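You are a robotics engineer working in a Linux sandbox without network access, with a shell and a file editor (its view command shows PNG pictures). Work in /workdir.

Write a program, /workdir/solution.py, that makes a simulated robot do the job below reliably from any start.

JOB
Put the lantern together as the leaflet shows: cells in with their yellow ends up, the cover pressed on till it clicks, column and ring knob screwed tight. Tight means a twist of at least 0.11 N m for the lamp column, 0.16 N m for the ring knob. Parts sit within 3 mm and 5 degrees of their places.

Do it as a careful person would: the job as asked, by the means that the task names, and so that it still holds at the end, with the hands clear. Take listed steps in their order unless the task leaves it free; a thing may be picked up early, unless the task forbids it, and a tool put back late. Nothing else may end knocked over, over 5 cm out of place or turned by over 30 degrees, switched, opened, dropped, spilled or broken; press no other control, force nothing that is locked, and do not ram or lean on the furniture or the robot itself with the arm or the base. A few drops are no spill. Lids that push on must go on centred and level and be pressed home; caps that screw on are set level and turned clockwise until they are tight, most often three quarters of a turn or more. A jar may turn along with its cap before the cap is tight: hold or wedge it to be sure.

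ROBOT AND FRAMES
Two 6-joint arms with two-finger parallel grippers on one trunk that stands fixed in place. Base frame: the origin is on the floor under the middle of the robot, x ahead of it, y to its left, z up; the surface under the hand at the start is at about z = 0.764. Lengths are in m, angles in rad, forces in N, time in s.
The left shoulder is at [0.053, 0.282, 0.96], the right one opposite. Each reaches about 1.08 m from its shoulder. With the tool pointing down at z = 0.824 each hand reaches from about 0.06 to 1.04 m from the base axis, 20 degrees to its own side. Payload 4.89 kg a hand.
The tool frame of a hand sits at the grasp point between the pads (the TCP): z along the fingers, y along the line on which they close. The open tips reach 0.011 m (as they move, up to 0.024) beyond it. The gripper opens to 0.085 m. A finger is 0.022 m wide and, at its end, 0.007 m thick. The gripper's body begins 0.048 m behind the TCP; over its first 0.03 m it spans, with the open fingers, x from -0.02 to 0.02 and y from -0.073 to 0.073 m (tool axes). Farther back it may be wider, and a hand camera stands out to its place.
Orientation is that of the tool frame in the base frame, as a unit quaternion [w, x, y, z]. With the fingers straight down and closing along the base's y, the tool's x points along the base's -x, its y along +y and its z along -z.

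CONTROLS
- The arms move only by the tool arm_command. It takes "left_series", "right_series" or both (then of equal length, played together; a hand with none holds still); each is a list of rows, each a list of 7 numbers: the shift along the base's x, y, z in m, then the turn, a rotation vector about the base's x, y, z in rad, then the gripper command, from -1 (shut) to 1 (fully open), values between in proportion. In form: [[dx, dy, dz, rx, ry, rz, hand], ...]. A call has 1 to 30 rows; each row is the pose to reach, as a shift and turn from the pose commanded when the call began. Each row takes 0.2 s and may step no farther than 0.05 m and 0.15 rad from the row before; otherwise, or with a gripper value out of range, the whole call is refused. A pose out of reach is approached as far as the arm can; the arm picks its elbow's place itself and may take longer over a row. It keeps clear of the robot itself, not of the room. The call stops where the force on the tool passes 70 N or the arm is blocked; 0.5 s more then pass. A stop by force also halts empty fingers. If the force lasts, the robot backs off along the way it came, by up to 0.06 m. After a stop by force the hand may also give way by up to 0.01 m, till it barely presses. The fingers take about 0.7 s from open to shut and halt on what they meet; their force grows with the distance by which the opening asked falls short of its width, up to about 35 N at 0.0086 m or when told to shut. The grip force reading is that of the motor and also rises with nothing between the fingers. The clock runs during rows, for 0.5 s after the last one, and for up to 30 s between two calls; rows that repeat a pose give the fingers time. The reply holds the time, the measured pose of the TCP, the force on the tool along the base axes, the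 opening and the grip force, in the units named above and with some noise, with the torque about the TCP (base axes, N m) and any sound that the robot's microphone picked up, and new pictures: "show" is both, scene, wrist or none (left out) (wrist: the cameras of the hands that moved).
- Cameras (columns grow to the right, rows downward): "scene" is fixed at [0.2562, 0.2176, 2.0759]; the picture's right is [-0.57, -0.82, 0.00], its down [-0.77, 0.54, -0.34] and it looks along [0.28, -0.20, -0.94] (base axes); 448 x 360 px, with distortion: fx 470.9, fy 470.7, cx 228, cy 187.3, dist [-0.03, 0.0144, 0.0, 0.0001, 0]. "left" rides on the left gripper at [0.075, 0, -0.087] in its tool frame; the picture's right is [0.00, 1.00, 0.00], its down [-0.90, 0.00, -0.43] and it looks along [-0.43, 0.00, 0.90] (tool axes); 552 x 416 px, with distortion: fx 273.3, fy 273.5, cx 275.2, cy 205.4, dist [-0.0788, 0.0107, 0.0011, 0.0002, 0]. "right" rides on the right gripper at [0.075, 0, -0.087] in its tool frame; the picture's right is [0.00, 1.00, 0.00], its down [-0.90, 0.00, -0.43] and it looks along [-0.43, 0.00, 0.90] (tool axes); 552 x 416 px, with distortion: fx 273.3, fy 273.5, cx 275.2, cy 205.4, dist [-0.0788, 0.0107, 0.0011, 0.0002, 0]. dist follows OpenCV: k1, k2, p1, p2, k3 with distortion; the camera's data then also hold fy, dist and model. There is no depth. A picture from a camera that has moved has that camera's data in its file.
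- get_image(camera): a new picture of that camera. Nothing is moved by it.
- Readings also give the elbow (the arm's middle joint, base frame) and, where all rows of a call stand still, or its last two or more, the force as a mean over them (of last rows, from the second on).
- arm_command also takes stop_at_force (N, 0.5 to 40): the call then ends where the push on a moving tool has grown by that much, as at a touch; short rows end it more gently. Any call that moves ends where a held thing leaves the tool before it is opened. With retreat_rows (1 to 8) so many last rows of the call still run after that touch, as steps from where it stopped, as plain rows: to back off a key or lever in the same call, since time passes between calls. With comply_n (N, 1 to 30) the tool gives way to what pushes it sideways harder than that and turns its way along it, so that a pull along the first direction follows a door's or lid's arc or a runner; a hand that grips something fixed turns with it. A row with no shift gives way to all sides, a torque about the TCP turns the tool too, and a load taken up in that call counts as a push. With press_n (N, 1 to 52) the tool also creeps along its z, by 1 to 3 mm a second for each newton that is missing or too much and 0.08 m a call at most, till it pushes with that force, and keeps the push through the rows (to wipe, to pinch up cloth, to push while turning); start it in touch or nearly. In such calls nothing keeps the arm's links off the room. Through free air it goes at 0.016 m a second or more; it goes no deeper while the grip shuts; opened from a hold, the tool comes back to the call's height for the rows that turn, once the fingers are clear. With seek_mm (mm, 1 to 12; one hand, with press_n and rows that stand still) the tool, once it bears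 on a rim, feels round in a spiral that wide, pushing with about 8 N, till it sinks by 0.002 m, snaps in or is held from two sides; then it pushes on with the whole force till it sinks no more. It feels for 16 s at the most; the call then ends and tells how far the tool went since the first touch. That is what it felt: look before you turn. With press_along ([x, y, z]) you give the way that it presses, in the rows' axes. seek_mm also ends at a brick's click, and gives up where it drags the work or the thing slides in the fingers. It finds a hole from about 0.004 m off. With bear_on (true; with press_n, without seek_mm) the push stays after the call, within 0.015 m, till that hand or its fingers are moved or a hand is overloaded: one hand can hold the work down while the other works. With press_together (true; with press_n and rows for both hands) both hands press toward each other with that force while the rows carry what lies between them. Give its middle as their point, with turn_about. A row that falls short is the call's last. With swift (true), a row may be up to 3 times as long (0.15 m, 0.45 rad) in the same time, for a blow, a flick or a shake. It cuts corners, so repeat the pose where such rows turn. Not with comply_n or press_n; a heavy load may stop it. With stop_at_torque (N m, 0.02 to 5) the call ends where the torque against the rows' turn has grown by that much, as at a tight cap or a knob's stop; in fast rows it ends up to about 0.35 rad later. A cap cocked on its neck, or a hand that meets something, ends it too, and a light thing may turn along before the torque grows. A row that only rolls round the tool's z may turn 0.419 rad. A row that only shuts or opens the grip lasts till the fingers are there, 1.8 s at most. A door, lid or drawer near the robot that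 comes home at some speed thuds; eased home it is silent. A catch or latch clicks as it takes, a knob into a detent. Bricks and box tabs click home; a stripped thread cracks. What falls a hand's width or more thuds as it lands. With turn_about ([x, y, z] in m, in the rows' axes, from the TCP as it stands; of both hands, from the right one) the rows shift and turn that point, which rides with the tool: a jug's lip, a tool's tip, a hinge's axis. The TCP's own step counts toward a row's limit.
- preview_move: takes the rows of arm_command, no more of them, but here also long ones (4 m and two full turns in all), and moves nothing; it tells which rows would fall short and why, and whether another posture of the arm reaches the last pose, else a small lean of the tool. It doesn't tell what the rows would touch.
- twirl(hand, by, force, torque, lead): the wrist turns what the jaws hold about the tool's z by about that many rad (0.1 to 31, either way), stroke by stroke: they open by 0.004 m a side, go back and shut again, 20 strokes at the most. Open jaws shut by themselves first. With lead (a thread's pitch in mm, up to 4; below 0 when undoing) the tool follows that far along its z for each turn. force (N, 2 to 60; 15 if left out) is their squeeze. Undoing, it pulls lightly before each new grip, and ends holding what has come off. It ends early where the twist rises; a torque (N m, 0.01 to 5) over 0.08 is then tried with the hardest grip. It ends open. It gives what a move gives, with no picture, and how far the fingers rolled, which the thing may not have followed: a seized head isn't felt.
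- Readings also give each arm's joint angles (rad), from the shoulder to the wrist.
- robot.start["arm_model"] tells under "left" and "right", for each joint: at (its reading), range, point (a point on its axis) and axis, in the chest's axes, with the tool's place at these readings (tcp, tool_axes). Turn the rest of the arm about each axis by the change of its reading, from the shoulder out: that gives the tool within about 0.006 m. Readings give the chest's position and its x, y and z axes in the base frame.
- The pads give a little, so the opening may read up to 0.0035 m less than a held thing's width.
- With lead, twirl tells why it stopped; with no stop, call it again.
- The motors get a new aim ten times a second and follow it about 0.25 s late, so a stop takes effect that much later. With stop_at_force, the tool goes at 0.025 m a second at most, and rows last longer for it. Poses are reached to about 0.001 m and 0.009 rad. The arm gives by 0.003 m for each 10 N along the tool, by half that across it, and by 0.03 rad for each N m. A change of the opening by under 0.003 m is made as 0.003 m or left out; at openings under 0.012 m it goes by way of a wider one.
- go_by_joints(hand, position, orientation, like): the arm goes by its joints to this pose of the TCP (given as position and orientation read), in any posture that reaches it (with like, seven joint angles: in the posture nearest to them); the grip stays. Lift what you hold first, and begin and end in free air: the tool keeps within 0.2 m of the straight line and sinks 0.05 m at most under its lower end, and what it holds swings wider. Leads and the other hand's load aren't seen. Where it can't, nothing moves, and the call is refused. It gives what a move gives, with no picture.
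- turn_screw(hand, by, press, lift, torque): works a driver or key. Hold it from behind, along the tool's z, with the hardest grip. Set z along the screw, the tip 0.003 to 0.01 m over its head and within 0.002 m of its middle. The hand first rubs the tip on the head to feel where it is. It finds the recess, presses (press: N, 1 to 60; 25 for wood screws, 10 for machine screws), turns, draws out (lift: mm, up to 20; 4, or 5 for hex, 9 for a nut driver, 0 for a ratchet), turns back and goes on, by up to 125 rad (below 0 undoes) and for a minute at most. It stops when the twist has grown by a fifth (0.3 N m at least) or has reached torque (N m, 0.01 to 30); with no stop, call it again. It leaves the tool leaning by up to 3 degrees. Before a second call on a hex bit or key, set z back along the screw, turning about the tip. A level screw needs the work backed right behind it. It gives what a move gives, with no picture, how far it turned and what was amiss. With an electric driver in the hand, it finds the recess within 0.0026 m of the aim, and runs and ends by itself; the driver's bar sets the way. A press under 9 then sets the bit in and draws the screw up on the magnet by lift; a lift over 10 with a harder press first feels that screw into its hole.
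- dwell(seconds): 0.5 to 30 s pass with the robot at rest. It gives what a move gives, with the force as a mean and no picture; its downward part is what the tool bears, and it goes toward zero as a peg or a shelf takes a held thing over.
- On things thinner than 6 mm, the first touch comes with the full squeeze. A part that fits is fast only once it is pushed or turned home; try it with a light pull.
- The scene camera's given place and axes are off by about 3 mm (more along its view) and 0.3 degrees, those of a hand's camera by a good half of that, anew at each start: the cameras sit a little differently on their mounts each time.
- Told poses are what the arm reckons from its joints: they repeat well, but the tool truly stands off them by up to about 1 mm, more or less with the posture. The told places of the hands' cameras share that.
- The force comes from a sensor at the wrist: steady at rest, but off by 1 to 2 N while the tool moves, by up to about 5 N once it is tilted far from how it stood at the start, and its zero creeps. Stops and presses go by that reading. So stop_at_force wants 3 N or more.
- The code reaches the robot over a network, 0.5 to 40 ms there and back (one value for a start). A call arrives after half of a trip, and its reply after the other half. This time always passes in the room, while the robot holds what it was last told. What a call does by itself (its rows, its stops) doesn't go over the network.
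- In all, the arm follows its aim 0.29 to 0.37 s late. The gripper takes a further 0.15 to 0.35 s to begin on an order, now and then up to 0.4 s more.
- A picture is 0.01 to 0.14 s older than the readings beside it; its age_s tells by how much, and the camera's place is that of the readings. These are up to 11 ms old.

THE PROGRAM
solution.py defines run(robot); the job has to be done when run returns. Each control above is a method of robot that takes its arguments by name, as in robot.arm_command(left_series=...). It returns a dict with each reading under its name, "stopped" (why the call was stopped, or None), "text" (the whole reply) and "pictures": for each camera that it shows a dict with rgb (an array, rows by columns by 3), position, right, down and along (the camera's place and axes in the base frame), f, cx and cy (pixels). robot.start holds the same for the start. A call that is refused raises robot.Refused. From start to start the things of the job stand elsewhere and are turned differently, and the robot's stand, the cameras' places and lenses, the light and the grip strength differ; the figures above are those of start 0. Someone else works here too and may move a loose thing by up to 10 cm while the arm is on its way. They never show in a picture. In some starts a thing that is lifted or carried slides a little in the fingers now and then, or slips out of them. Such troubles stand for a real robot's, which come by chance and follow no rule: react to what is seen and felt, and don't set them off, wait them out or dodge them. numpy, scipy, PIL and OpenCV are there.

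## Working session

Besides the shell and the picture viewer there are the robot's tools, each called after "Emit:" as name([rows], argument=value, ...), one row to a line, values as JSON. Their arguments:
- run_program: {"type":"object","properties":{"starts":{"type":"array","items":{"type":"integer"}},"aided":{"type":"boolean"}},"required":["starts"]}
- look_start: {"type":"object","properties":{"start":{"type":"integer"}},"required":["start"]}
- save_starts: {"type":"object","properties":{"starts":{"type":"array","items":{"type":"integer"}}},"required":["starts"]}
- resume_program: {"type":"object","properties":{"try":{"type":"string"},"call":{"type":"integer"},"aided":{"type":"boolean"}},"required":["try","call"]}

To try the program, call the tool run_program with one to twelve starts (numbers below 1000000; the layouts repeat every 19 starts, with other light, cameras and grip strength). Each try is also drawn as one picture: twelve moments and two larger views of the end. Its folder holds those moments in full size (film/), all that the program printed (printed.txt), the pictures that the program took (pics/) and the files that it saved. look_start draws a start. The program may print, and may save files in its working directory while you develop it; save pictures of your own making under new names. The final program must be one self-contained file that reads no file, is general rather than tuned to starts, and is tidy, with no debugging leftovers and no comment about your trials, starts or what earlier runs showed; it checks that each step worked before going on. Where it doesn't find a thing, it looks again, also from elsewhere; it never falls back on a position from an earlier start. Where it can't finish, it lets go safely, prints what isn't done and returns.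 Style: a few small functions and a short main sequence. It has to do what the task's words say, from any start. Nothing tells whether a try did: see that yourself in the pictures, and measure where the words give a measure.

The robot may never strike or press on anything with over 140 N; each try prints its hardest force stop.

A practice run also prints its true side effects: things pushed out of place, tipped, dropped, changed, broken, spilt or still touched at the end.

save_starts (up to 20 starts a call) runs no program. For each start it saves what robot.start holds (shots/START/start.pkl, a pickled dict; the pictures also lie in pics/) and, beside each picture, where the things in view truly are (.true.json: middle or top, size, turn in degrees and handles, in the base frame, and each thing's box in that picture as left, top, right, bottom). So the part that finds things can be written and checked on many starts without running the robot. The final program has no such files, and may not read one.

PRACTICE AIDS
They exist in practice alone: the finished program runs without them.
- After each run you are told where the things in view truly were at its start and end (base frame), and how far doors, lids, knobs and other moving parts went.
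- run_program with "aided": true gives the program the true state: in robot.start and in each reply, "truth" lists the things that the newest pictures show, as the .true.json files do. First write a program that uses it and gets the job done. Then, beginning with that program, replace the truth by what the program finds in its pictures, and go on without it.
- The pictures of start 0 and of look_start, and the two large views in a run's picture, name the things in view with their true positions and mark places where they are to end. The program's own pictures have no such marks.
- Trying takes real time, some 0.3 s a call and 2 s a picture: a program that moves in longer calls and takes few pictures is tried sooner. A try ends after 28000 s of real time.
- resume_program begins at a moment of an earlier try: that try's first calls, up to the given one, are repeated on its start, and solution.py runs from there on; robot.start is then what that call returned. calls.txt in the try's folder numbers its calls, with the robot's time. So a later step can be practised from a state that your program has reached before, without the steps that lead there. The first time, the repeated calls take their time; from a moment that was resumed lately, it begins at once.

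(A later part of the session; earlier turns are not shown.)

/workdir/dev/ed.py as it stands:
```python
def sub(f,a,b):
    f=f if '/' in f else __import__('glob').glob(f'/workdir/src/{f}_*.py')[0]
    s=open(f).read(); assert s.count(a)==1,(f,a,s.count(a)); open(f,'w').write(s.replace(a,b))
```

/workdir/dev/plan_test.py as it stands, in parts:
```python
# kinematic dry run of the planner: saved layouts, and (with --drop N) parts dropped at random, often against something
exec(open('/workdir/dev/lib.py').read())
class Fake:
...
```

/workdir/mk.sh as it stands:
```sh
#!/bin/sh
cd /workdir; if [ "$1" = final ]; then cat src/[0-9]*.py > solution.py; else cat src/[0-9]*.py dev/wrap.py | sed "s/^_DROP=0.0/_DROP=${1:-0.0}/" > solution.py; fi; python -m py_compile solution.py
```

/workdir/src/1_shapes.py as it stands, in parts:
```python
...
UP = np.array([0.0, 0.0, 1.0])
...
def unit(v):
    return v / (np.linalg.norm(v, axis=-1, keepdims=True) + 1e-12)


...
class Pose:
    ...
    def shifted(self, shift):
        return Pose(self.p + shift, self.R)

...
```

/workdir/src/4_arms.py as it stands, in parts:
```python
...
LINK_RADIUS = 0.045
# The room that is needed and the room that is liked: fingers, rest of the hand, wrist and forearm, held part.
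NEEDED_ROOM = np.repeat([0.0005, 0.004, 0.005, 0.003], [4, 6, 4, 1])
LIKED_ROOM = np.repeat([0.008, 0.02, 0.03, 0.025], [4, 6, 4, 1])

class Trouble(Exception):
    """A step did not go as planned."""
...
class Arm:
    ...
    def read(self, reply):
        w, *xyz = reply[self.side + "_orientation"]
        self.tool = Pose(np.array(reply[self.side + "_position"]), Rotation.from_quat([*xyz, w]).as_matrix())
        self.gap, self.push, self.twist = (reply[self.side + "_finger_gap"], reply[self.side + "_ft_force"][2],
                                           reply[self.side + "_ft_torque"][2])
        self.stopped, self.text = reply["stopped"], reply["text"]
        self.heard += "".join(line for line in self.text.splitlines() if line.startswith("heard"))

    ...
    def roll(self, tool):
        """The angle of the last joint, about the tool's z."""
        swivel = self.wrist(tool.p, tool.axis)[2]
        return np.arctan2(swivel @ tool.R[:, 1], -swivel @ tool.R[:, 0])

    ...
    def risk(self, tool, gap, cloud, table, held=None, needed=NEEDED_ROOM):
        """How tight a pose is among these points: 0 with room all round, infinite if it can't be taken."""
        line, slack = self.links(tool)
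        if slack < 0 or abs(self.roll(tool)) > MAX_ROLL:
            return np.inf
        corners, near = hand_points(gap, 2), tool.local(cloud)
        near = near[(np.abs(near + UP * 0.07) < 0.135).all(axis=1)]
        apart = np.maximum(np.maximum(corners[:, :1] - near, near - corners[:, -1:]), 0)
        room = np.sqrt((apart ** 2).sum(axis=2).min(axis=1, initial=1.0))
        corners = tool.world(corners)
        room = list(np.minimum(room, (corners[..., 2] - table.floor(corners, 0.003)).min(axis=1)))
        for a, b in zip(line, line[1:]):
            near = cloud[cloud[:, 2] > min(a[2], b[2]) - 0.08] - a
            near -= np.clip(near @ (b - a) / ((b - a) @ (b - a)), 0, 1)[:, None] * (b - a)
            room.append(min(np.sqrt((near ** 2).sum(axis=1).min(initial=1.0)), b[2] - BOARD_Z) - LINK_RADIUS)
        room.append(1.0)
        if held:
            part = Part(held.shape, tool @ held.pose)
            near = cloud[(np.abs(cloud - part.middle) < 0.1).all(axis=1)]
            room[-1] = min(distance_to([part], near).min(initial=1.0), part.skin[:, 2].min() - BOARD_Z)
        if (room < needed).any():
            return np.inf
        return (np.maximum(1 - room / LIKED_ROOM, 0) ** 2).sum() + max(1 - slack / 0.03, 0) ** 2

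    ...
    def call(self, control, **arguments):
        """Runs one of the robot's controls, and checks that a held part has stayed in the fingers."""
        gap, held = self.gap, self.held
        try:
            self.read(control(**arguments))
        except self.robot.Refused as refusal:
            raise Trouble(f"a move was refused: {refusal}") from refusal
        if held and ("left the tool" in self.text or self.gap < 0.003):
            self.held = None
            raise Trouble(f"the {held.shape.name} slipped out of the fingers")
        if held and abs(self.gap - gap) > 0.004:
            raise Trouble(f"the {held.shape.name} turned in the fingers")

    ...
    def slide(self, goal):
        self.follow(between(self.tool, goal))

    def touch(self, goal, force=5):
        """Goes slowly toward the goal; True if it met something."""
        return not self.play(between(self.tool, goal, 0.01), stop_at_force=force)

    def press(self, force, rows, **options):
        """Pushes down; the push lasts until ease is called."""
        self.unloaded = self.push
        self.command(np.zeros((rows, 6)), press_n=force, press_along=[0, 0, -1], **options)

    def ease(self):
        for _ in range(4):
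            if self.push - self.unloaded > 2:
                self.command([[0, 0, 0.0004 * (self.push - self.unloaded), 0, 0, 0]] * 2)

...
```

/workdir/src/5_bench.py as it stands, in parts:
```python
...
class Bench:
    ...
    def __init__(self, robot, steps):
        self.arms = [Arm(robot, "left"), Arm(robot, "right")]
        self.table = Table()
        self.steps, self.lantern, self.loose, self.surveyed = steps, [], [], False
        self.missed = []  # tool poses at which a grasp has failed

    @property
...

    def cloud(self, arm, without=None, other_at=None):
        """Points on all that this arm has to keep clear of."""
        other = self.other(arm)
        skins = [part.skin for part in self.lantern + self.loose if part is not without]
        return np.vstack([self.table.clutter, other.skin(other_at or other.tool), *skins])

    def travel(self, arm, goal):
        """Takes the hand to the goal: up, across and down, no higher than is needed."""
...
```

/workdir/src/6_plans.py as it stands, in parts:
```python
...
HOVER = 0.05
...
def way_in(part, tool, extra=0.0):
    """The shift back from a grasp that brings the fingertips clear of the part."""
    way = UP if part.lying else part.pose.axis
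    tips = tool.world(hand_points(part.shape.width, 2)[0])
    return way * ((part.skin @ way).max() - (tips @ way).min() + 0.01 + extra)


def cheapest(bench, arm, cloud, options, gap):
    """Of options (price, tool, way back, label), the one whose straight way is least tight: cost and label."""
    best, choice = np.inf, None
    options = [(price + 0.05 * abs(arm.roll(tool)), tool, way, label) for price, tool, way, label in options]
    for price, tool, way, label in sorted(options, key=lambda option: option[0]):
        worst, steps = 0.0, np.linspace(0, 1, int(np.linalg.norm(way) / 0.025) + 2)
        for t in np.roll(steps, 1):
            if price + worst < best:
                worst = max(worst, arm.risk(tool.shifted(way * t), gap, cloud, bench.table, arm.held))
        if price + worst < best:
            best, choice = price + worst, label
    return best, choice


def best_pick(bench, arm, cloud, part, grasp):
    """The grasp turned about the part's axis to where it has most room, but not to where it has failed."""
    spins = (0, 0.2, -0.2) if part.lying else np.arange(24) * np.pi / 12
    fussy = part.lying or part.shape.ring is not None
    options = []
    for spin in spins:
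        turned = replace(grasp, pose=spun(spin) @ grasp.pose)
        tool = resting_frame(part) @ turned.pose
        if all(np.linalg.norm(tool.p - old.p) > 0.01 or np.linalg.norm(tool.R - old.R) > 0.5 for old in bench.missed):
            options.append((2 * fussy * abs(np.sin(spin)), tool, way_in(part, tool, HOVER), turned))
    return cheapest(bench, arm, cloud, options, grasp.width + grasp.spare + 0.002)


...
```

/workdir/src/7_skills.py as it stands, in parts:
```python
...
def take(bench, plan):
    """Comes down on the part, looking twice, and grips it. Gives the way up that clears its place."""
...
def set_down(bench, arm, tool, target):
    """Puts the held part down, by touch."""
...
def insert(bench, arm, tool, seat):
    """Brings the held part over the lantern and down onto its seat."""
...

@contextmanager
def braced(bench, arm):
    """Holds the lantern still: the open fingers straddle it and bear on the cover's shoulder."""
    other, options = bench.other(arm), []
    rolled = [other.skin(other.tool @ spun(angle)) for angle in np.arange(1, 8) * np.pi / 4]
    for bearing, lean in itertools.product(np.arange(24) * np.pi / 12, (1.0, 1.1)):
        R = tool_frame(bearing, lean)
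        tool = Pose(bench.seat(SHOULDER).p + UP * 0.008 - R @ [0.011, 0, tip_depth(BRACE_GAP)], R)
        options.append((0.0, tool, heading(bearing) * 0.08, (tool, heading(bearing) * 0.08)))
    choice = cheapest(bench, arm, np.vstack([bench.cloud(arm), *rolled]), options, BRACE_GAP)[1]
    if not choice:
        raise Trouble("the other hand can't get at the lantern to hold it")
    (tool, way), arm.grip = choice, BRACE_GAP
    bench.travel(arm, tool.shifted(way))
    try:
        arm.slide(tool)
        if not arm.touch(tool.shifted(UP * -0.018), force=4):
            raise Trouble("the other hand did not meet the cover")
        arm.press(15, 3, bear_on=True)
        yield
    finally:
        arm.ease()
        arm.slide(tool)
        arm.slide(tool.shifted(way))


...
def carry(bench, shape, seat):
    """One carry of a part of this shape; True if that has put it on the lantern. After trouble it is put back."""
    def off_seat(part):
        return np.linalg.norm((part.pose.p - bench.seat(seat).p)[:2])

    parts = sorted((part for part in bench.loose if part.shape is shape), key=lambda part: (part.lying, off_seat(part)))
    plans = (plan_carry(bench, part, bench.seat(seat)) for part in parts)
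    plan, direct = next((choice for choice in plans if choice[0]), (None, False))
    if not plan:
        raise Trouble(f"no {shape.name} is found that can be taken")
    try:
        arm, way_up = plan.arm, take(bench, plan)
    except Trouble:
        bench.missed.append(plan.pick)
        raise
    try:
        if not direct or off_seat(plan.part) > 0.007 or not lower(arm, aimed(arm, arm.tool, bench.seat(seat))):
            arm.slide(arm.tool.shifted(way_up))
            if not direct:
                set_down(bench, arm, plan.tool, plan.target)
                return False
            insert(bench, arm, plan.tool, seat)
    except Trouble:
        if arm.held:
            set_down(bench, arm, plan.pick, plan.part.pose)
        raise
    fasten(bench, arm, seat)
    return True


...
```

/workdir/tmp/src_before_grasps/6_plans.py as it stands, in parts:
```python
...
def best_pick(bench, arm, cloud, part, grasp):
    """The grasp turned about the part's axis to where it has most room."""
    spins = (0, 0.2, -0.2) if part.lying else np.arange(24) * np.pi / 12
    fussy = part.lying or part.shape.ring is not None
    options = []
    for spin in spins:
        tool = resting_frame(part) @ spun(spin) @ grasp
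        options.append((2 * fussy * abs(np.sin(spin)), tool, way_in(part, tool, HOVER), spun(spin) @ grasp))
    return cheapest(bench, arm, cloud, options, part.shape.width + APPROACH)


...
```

```bash
cd /workdir && cat dev/ed.py && cat > tmp/e1.py <<'EOF'
import sys; sys.path.insert(0,'/workdir/dev')
from ed import sub
sub('4','''# The room that is needed and the room that is liked: fingers, rest of the hand, wrist and forearm, held part.
NEEDED_ROOM = np.repeat([0.0005, 0.004, 0.005, 0.003], [4, 6, 4, 1])
LIKED_ROOM = np.repeat([0.008, 0.02, 0.03, 0.025], [4, 6, 4, 1])''',
'''# The room that is needed and the room that is liked: for the fingers, the rest of the hand, wrist and forearm,
# the hand beside its own forearm, and the held part.
NEEDED_ROOM = np.repeat([0.0005, 0.004, 0.005, 0.006, 0.003], [4, 6, 4, 1, 1])
LIKED_ROOM = np.repeat([0.008, 0.02, 0.03, 0.012, 0.025], [4, 6, 4, 1, 1])''')
sub('4','''        room.append(1.0)
''','''        room += [0.1 * (0.85 - unit(line[3] - line[2]) @ tool.axis), 1.0]
''')
sub('4','''        self.stopped, self.text = reply["stopped"], reply["text"]
''','''        self.text, self.emptied = reply["text"], "left the tool" in reply["text"]
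        self.stopped = reply["stopped"] and not self.emptied
''')
sub('4','''if held and ("left the tool" in self.text or self.gap < 0.003):''','''if held and (self.emptied or self.gap < 0.003):''')
sub('5','''        self.missed = []  # tool poses at which a grasp has failed
''','''        self.missed = []
''')
sub('5','''    def cloud(self, arm,''','''    @contextmanager
    def attempt(self, tool):
        """Notes the tool pose if there is trouble, so that another one is chosen next time."""
        try:
            yield
        except Trouble:
            self.missed.append(tool)
            raise

    def has_failed(self, tool):
        return any(np.linalg.norm(tool.p - old.p) < 0.01 and np.linalg.norm(tool.R - old.R) < 0.5 for old in self.missed)

    def cloud(self, arm,''')
sub('6','''    options = [(price + 0.05 * abs(arm.roll(tool)), tool, way, label) for price, tool, way, label in options]
''','''    options = [(price + 0.05 * abs(arm.roll(tool)) + 5 * bench.has_failed(tool), tool, way, label)
               for price, tool, way, label in options]
''')
sub('6','''to where it has most room, but not to where it has failed."""''','''to where it has most room."""''')
sub('6','''        if all(np.linalg.norm(tool.p - old.p) > 0.01 or np.linalg.norm(tool.R - old.R) > 0.5 for old in bench.missed):
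            options.append((2 * fussy * abs(np.sin(spin)), tool, way_in(part, tool, HOVER), turned))
''','''        if not bench.has_failed(tool):
            options.append((2 * fussy * abs(np.sin(spin)), tool, way_in(part, tool, HOVER), turned))
''')
sub('7','''    bench.travel(arm, tool.shifted(way))
    try:
        arm.slide(tool)
        if not arm.touch(tool.shifted(UP * -0.018), force=4):
            raise Trouble("the other hand did not meet the cover")
        arm.press(15, 3, bear_on=True)
        yield
    finally:
        arm.ease()
        arm.slide(tool)
        arm.slide(tool.shifted(way))
''','''    with bench.attempt(tool):
        bench.travel(arm, tool.shifted(way))
        try:
            arm.slide(tool)
            if not arm.touch(tool.shifted(UP * -0.018), force=4):
                raise Trouble("the other hand did not meet the cover")
            arm.press(15, 3, bear_on=True)
            yield
        finally:
            arm.ease()
            arm.slide(tool)
            arm.slide(tool.shifted(way))
''')
sub('7','''    try:
        arm, way_up = plan.arm, take(bench, plan)
    except Trouble:
        bench.missed.append(plan.pick)
        raise
    try:
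''','''    with bench.attempt(plan.pick):
        arm, way_up = plan.arm, take(bench, plan)
    try:
''')
sub('7','''    except Trouble:
        if arm.held:
            set_down(bench, arm, plan.pick, plan.part.pose)
''','''    except Trouble:
        if arm.held:
            bench.missed.append(plan.tool)
            set_down(bench, arm, plan.pick, plan.part.pose)
''')
EOF
python tmp/e1.py && ./mk.sh && time OMP_NUM_THREADS=1 python dev/plan_test.py --drop 0 200 | tail -12
```

```text
def sub(f,a,b):
    f=f if '/' in f else __import__('glob').glob(f'/workdir/src/{f}_*.py')[0]
    s=open(f).read(); assert s.count(a)==1,(f,a,s.count(a)); open(f,'w').write(s.replace(a,b))
188 L8 cell~ at [-0.164  0.144] yaw 2.7 gap 117 cel~R:0.8 celL:0.7{3,3,5d} 0s
189 L7 cone at [-0.059 -0.061] yaw 5.8 gap 9 conR:2.3{3,3,8d} 1s
190 L5 cone at [ 0.05  -0.062] yaw 4.6 gap 16 conR:2.5{10,7,19d} 1s
191 L2 knob~ at [0.163 0.057] yaw 4.3 gap 117 kno~R:3.4 knoR:0.6{12,7,24d} 2s
192 L15 globe~ at [-0.003 -0.16 ] yaw 4.1 gap 30 glo~R:0.6 gloR:0.6{4,3,12d} 0s
193 L12 cone at [0.071 0.021] yaw 5.6 gap 13 conL:2.5{10,7,38d} 1s
194 L17 knob~ at [0.114 0.036] yaw 6.0 gap 55 kno~R:1.1 kno~R:1.2 knoL:0.5{7,7,12d} 4s
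195 L5 cell~ at [-0.103  0.062] yaw 6.2 gap 32 cel~L:2.1 cel~L:0.9 celL:0.7{3,3,1d} 3s
196 L4 knob~ at [0.101 0.04 ] yaw 0.1 gap 45 kno~L:1.7 kno~L:1.2 knoR:0.6{10,7,18d} 4s
197 L17 knob at [ 0.127 -0.116] yaw 5.6 gap 119 knoR:1.2{15,7,80d} 1s
198 L7 hood at [-0.025 -0.263] yaw 5.7 gap 169 hooR:0.6{3,3,3d} 0s
199 L8 globe~ at [ 0.072 -0.069] yaw 2.5 gap 11 glo~R:0.7 glo~R:0.4 gloR:0.6{4,3,12d} 1s
real	2m1.804s
user	3m31.906s
sys	0m7.232s
```

```bash
cd /workdir && cat dev/plan_test.py | head -70; OMP_NUM_THREADS=1 python dev/plan_test.py 0 1 2 3 4 5 6 7 8 9 10 11 12 13 14 15 16 17 18 | cut -c1-330
```

```text
# kinematic dry run of the planner: saved layouts, and (with --drop N) parts dropped at random, often against something
exec(open('/workdir/dev/lib.py').read())
class Fake:
    Refused=KeyError
    def __init__(s,k): s.start=pickle.load(open(f'shots/{k}/start.pkl','rb'))
def play(self,poses,**o):
    self.tool=poses[-1]; self.gap=self.gap if self.held else self.grip; self.stopped=None; return True
Arm.play=play; Arm.press=lambda *a,**k:None; Arm.ease=lambda *a:None; Arm.touch=lambda *a,**k:True
def layout(k,rng=None):
    T={}
    for f in glob.glob(f'shots/{k}/pics/*.true.json'):
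        t=json.load(open(f)); t=t if isinstance(t,list) else t['things']
        for x in t: T[x['name'],tuple(x['centre'])]=x
    T=list(T.values()); b=np.array([x for x in T if 'base' in x['name']][0]['centre']); bt=b+[0.01,0,0]
    parts=[true_part(t,bt) for t in T if t['name'] in NAMES]
    for p in parts:
        if p.shape is CELL and p.lying and p.pose.axis@(p.middle-bt)<0: p.pose=Pose(p.middle+p.pose.axis*0.032,turn(UP*np.pi)@p.pose.R)
    B=Bench(Fake(k),STEPS); t=B.table
    t.board=upright(bt,BOARD_Z); t.leaflet=t.board@Pose(np.array([0.185,0,-0.008]),turn([0,0.5,0]))
    t.leaflet.p[1]={-0.08:-0.035,0.12:0.04}.get(round(bt[1],2),bt[1])
    t.clutter=np.vstack([t.leaflet.world([(0,y,z) for y in np.linspace(-1,1,38)*0.22 for z in np.arange(0,0.31,0.012)]),*[t.board.world(table_grid(0.016,m,h).reshape(-1,3)) for m,h in HOLDERS],
      *[t.board.world(table_grid(0.05,m,h)[::2,::2].reshape(-1,3)) for m,h in (((0.17,0.47),(0.07,0.05)),((0,-0.47),(0.15,0.015)),((0.14,-0.47),(0.03,0.05)))]])
    B.lantern=[p for p in parts if p.shape is BASE]; B.loose=[t.settled(p) or p for p in parts if p.shape is not BASE]
    for a in B.arms: a.tool=a.rest
    return B
def dry(B,count=9):
    o=''
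    for shape,seat in B.to_do[:count]:
        for n in range(4):
            parts=sorted((p for p in B.loose if p.shape is shape),key=lambda p:p.lying)
            plan,direct=next((c for c in (plan_carry(B,p,B.seat(seat)) for p in parts) if c[0]),(None,False))
            if not plan: return o+' NOPLAN '+shape.name
            a,part=plan.arm,plan.part
            o+=' %s%s%s:%.1f'%(shape.name[:3],'' if direct else '~',a.side[0].upper(),plan.cost)+('/%.2f'%np.arccos(-plan.tool.axis[2]) if direct and plan.tool.axis[2]>-0.99 and shape is not CONE else '')
            if abs(plan.grasp.width-shape.width)>.002 or plan.grasp.spare<.02: o+='[%.0f+%.0f]'%(plan.grasp.width*1e3,plan.grasp.spare*1e3)
            try:
                B.park(B.other(a)); a.grip=plan.grasp.width+plan.grasp.spare; tool=plan.pick
                B.travel(a,tool.shifted(way_in(part,tool,HOVER))); a.held=Part(shape,tool.inverse()@part.pose); B.loose.remove(part); a.grip=0; a.gap=plan.grasp.width
                a.tool=tool.shifted(UP*np.linalg.norm(way_in(part,tool)))
                goal=aimed(a,plan.tool,plan.target)
                if direct:
                    over=goal.shifted(UP*(B.lantern_top+ABOVE-plan.target.p[2])); zs=[]; p0=a.tool.p
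                    def spy(poses,**k): zs.extend((p@a.held.pose).p[2]-BOARD_Z for p in poses); return play(a,poses)
                    a.play=spy; bring_beside(B,a,over); del a.play
                    ang=np.degrees(np.arccos(unit((p0-over.p)[:2])@unit((a.tool.p-over.p)[:2])))
                    o+='{%.0f,%.0f,%.0fd}'%(max(zs)*100,zs[-1]*100,ang) if zs else '{none}'
                B.travel(a,goal.shifted(UP*(B.lantern_top+ABOVE-plan.target.p[2] if direct else 0.025))); a.tool=goal
                new=Part(shape,goal@a.held.pose)
                if direct and shape in TIGHTENING:
                    with braced(B,B.other(a)): pass
                a.held=None; a.grip=a.gap=a.gap+RELEASE
                (B.lantern if direct else B.loose).append(new); withdraw(a,B.lantern_top+0.01 if direct else new.skin[:,2].max())
            except Trouble as e: return o+f' TROUBLE {e}'
            if direct: break
        else: return o+' LOOP'
    return o
def dropped(seed):
    rng=np.random.default_rng(seed); k=int(rng.integers(19)); B=layout(k); t=B.table
    n=int(rng.choice([2,2,2,3,4,4,5,5,6,6,7,8,8]))
    for shape,seat in STEPS[:n]:
        B.loose.remove(next(p for p in B.loose if p.shape is shape)); B.lantern.append(Part(shape,B.seat(seat)))
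    shape=STEPS[n][0]; old=next(p for p in B.loose if p.shape is shape); B.loose.remove(old)
    def ok(p):
        s=p.skin
        if distance_to(B.lantern+B.loose,s).min()<0 or t.behind_leaflet(s+[.005,0,0]).any() or (s[:,2]<t.floor(s)-1e-4).any(): return False
        q=t.board.local(s)
        return not any(((np.abs(q[:,:2]-m)<h).all(axis=1)&(q[:,2]<.016)).any() for m,h in HOLDERS)
    while True:
        xy=np.interp(rng.random(),(0,1),(0,1))*(old.middle-B.lantern[0].middle)+B.lantern[0].middle+rng.normal(size=3)*.05
        yaw=rng.random()*2*np.pi; lie=shape.rolls and rng.random()<.8
0  celL:0.7{3,3,12d} cel~R:1.1 celL:0.7{3,3,10d} cel~L:1.1 celR:0.7{3,3,1d} covL:0.4{3,3,4d} colR:0.4{5,3,0d} conR:2.2{3,3,2d} gloR:0.7{6,3,18d} hooR:0.3{3,3,9d} kno~R:3.0 knoR:0.6{7,7,29d} 4s
1  celL:0.8{10,3,3d} celL:0.7{3,3,1d} celL:0.8{3,3,0d} covL:0.4{3,3,1d} colR:0.5{6,3,0d} conR:2.3{3,3,13d} gloR:1.1/0.25{6,3,20d} hooL:0.4{3,3,4d} kno~R:2.1 knoL:0.7{12,7,45d} 3s
2  celL:0.8{5,3,12d} celR:0.7{3,3,1d} celL:0.8{5,3,2d} covR:1.0/0.25{3,3,13d} colR:0.4{5,3,0d} conR:2.1{3,3,1d} gloR:0.7{6,3,14d} hooR:0.4{4,3,8d} kno~L:1.5 knoR:0.6{10,7,24d} 4s
3  celL:0.7{8,3,20d} celL:0.7{3,3,1d} cel~L:1.3 celR:0.8{3,3,1d} covL:0.4{3,3,11d} colR:0.4{5,3,0d} conR:2.4{8,3,66d} gloR:0.6{4,3,5d} hooR:0.3{4,3,16d} kno~L:2.4 knoR:0.6{10,7,24d} 5s
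4  celR:0.7{3,3,4d} celR:0.7{3,3,4d} celR:0.8{3,3,4d} covL:0.4{3,3,5d} colR:0.4{5,3,0d} conR:2.3{3,3,6d} gloR:0.7{6,3,11d} hooR:0.3{3,3,0d} kno~R:1.6 kno~R:1.1 knoR:0.6{7,7,15d} 6s
5  celL:0.7{8,3,12d} celL:0.7{3,3,0d} celR:0.7{3,3,14d} covL:0.4{3,3,6d} colR:0.4{6,3,0d} conR:2.2{3,3,13d} gloR:0.7{6,3,13d} hooR:0.3{3,3,3d} kno~L:3.2 knoR:0.6{7,7,18d} 4s
6  celL:0.8{10,3,9d} celR:0.7{3,3,3d} celL:0.7{5,3,6d} covL:0.4{3,3,15d} colR:0.4{5,3,0d} conR:2.3{3,3,16d} gloR:0.7{6,3,23d} hooR:0.4{3,3,3d} kno~L:1.5 knoR:0.6{10,7,24d} 4s
7  celL:0.7{5,3,11d} celL:0.7{5,3,8d} cel~L:1.3 celR:0.8{3,3,1d} covL:0.4{6,3,24d} colR:0.5{6,3,0d} conR:2.3{3,3,9d} gloR:1.1/0.25{6,3,17d} hooR:0.6{3,3,10d} kno~L:0.8 kno~L:1.1 knoL:0.6{10,7,6d} 5s
8  celR:0.7{3,3,17d} celL:0.7{5,3,1d} cel~L:1.2 celL:0.7{3,3,5d} covL:0.4{3,3,10d} colR:0.4{5,3,0d} conR:2.2{3,3,4d} gloR:0.7{6,3,26d} hooR:0.3{3,3,0d} kno~L:1.5 knoL:0.6{10,7,71d} 4s
9  celL:0.7{10,3,14d} celL:0.8{3,3,4d} celL:0.7{5,3,7d} covL:0.4{3,3,19d} colR:1.6{5,3,30d} conR:2.3{3,3,8d} gloR:1.1/0.25{6,3,1d} hooL:0.6{3,3,27d} kno~R:1.5 kno~R:1.5 knoL:0.6{15,7,55d} 6s
10  celL:0.8{3,3,6d} celL:0.7{3,3,2d} celL:0.8{5,3,7d} covL:1.0/0.25{3,3,9d} colR:0.4{5,3,0d} conR:2.3{5,3,8d} gloR:0.6{4,3,18d} hooR:0.4{3,3,9d} kno~R:3.0 knoR:0.7{7,7,12d} 4s
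11  celL:0.6{5,3,30d} celL:0.7{3,3,3d} cel~L:1.0 celL:0.7{3,3,1d} covL:0.4{3,3,10d} colR:0.4{5,3,0d} conR:2.2{3,3,50d} gloR:0.7{3,3,12d} hooR:0.3{4,3,13d} kno~R:2.2[44+20] kno~R:1.5 knoR:0.6{7,7,22d} 5s
12  celL:0.7{5,3,8d} cel~L:1.2 celL:0.7{3,3,12d} cel~R:1.3 celL:0.7{3,3,1d} covL:0.4{3,3,5d} colR:0.4{5,3,0d} conR:2.3{3,3,3d} gloR:0.7{6,3,15d} hooR:0.3{3,3,8d} kno~L:2.8 knoL:0.6{7,7,6d} 4s
13  celR:0.8{10,3,2d} celL:0.7{3,3,2d} celL:0.8{5,3,7d} covL:1.0/0.25{3,3,1d} colR:0.4{5,3,0d} conR:2.1{3,3,10d} gloR:1.8/0.65{6,3,12d} hooR:0.3{4,3,15d} kno~R:0.9 kno~R:1.1 knoR:0.7{10,7,12d} 5s
14  celL:0.7{3,3,5d} celL:0.8{3,3,11d} cel~L:1.2 celL:0.8{3,3,1d} covL:0.4{3,3,3d} colR:1.5{5,3,30d} conR:2.2{3,3,11d} gloL:0.7{4,3,20d} hooR:0.9/0.25{4,3,8d} kno~R:1.5 kno~R:1.5 knoL:0.6{15,7,55d} 5s
15  celL:0.7{8,3,11d} celL:0.7{3,3,1d} cel~L:1.1 celR:0.8{3,3,1d} covL:0.4{3,3,1d} colR:0.4{5,3,0d} conR:2.2{10,7,36d} gloR:0.6{3,3,0d} hooR:0.4{4,3,11d} kno~L:1.1 kno~R:1.2 knoR:0.6{12,7,25d} 5s
16  celL:0.7{8,3,4d} celL:0.7{5,3,2d} cel~R:1.1 celR:0.7{3,3,1d} covL:0.4{3,3,27d} colR:0.4{5,3,0d} conR:2.4{8,3,34d} gloR:0.6{4,3,1d} hooR:0.3{3,3,13d} kno~R:1.3 knoL:0.6{10,7,40d} 4s
17  celL:0.7{10,3,4d} celL:0.7{3,3,5d} celL:0.7{5,3,8d} covL:0.4{3,3,7d} colR:0.4{6,3,0d} conR:2.3{3,3,13d} gloR:0.7{6,3,16d} hooR:0.3{3,3,16d} kno~R:1.7 knoR:0.6{10,7,18d} 3s
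18  celL:1.2{5,3,13d} celR:0.8{3,3,16d} celR:0.8{5,3,6d} covL:0.6{3,3,17d} colR:0.4{5,3,0d} conR:2.2{5,3,28d} gloR:1.1/0.25{6,3,26d} hooR:0.3{4,3,5d} kno~R:2.1 knoR:0.7{10,7,12d} 4s
```

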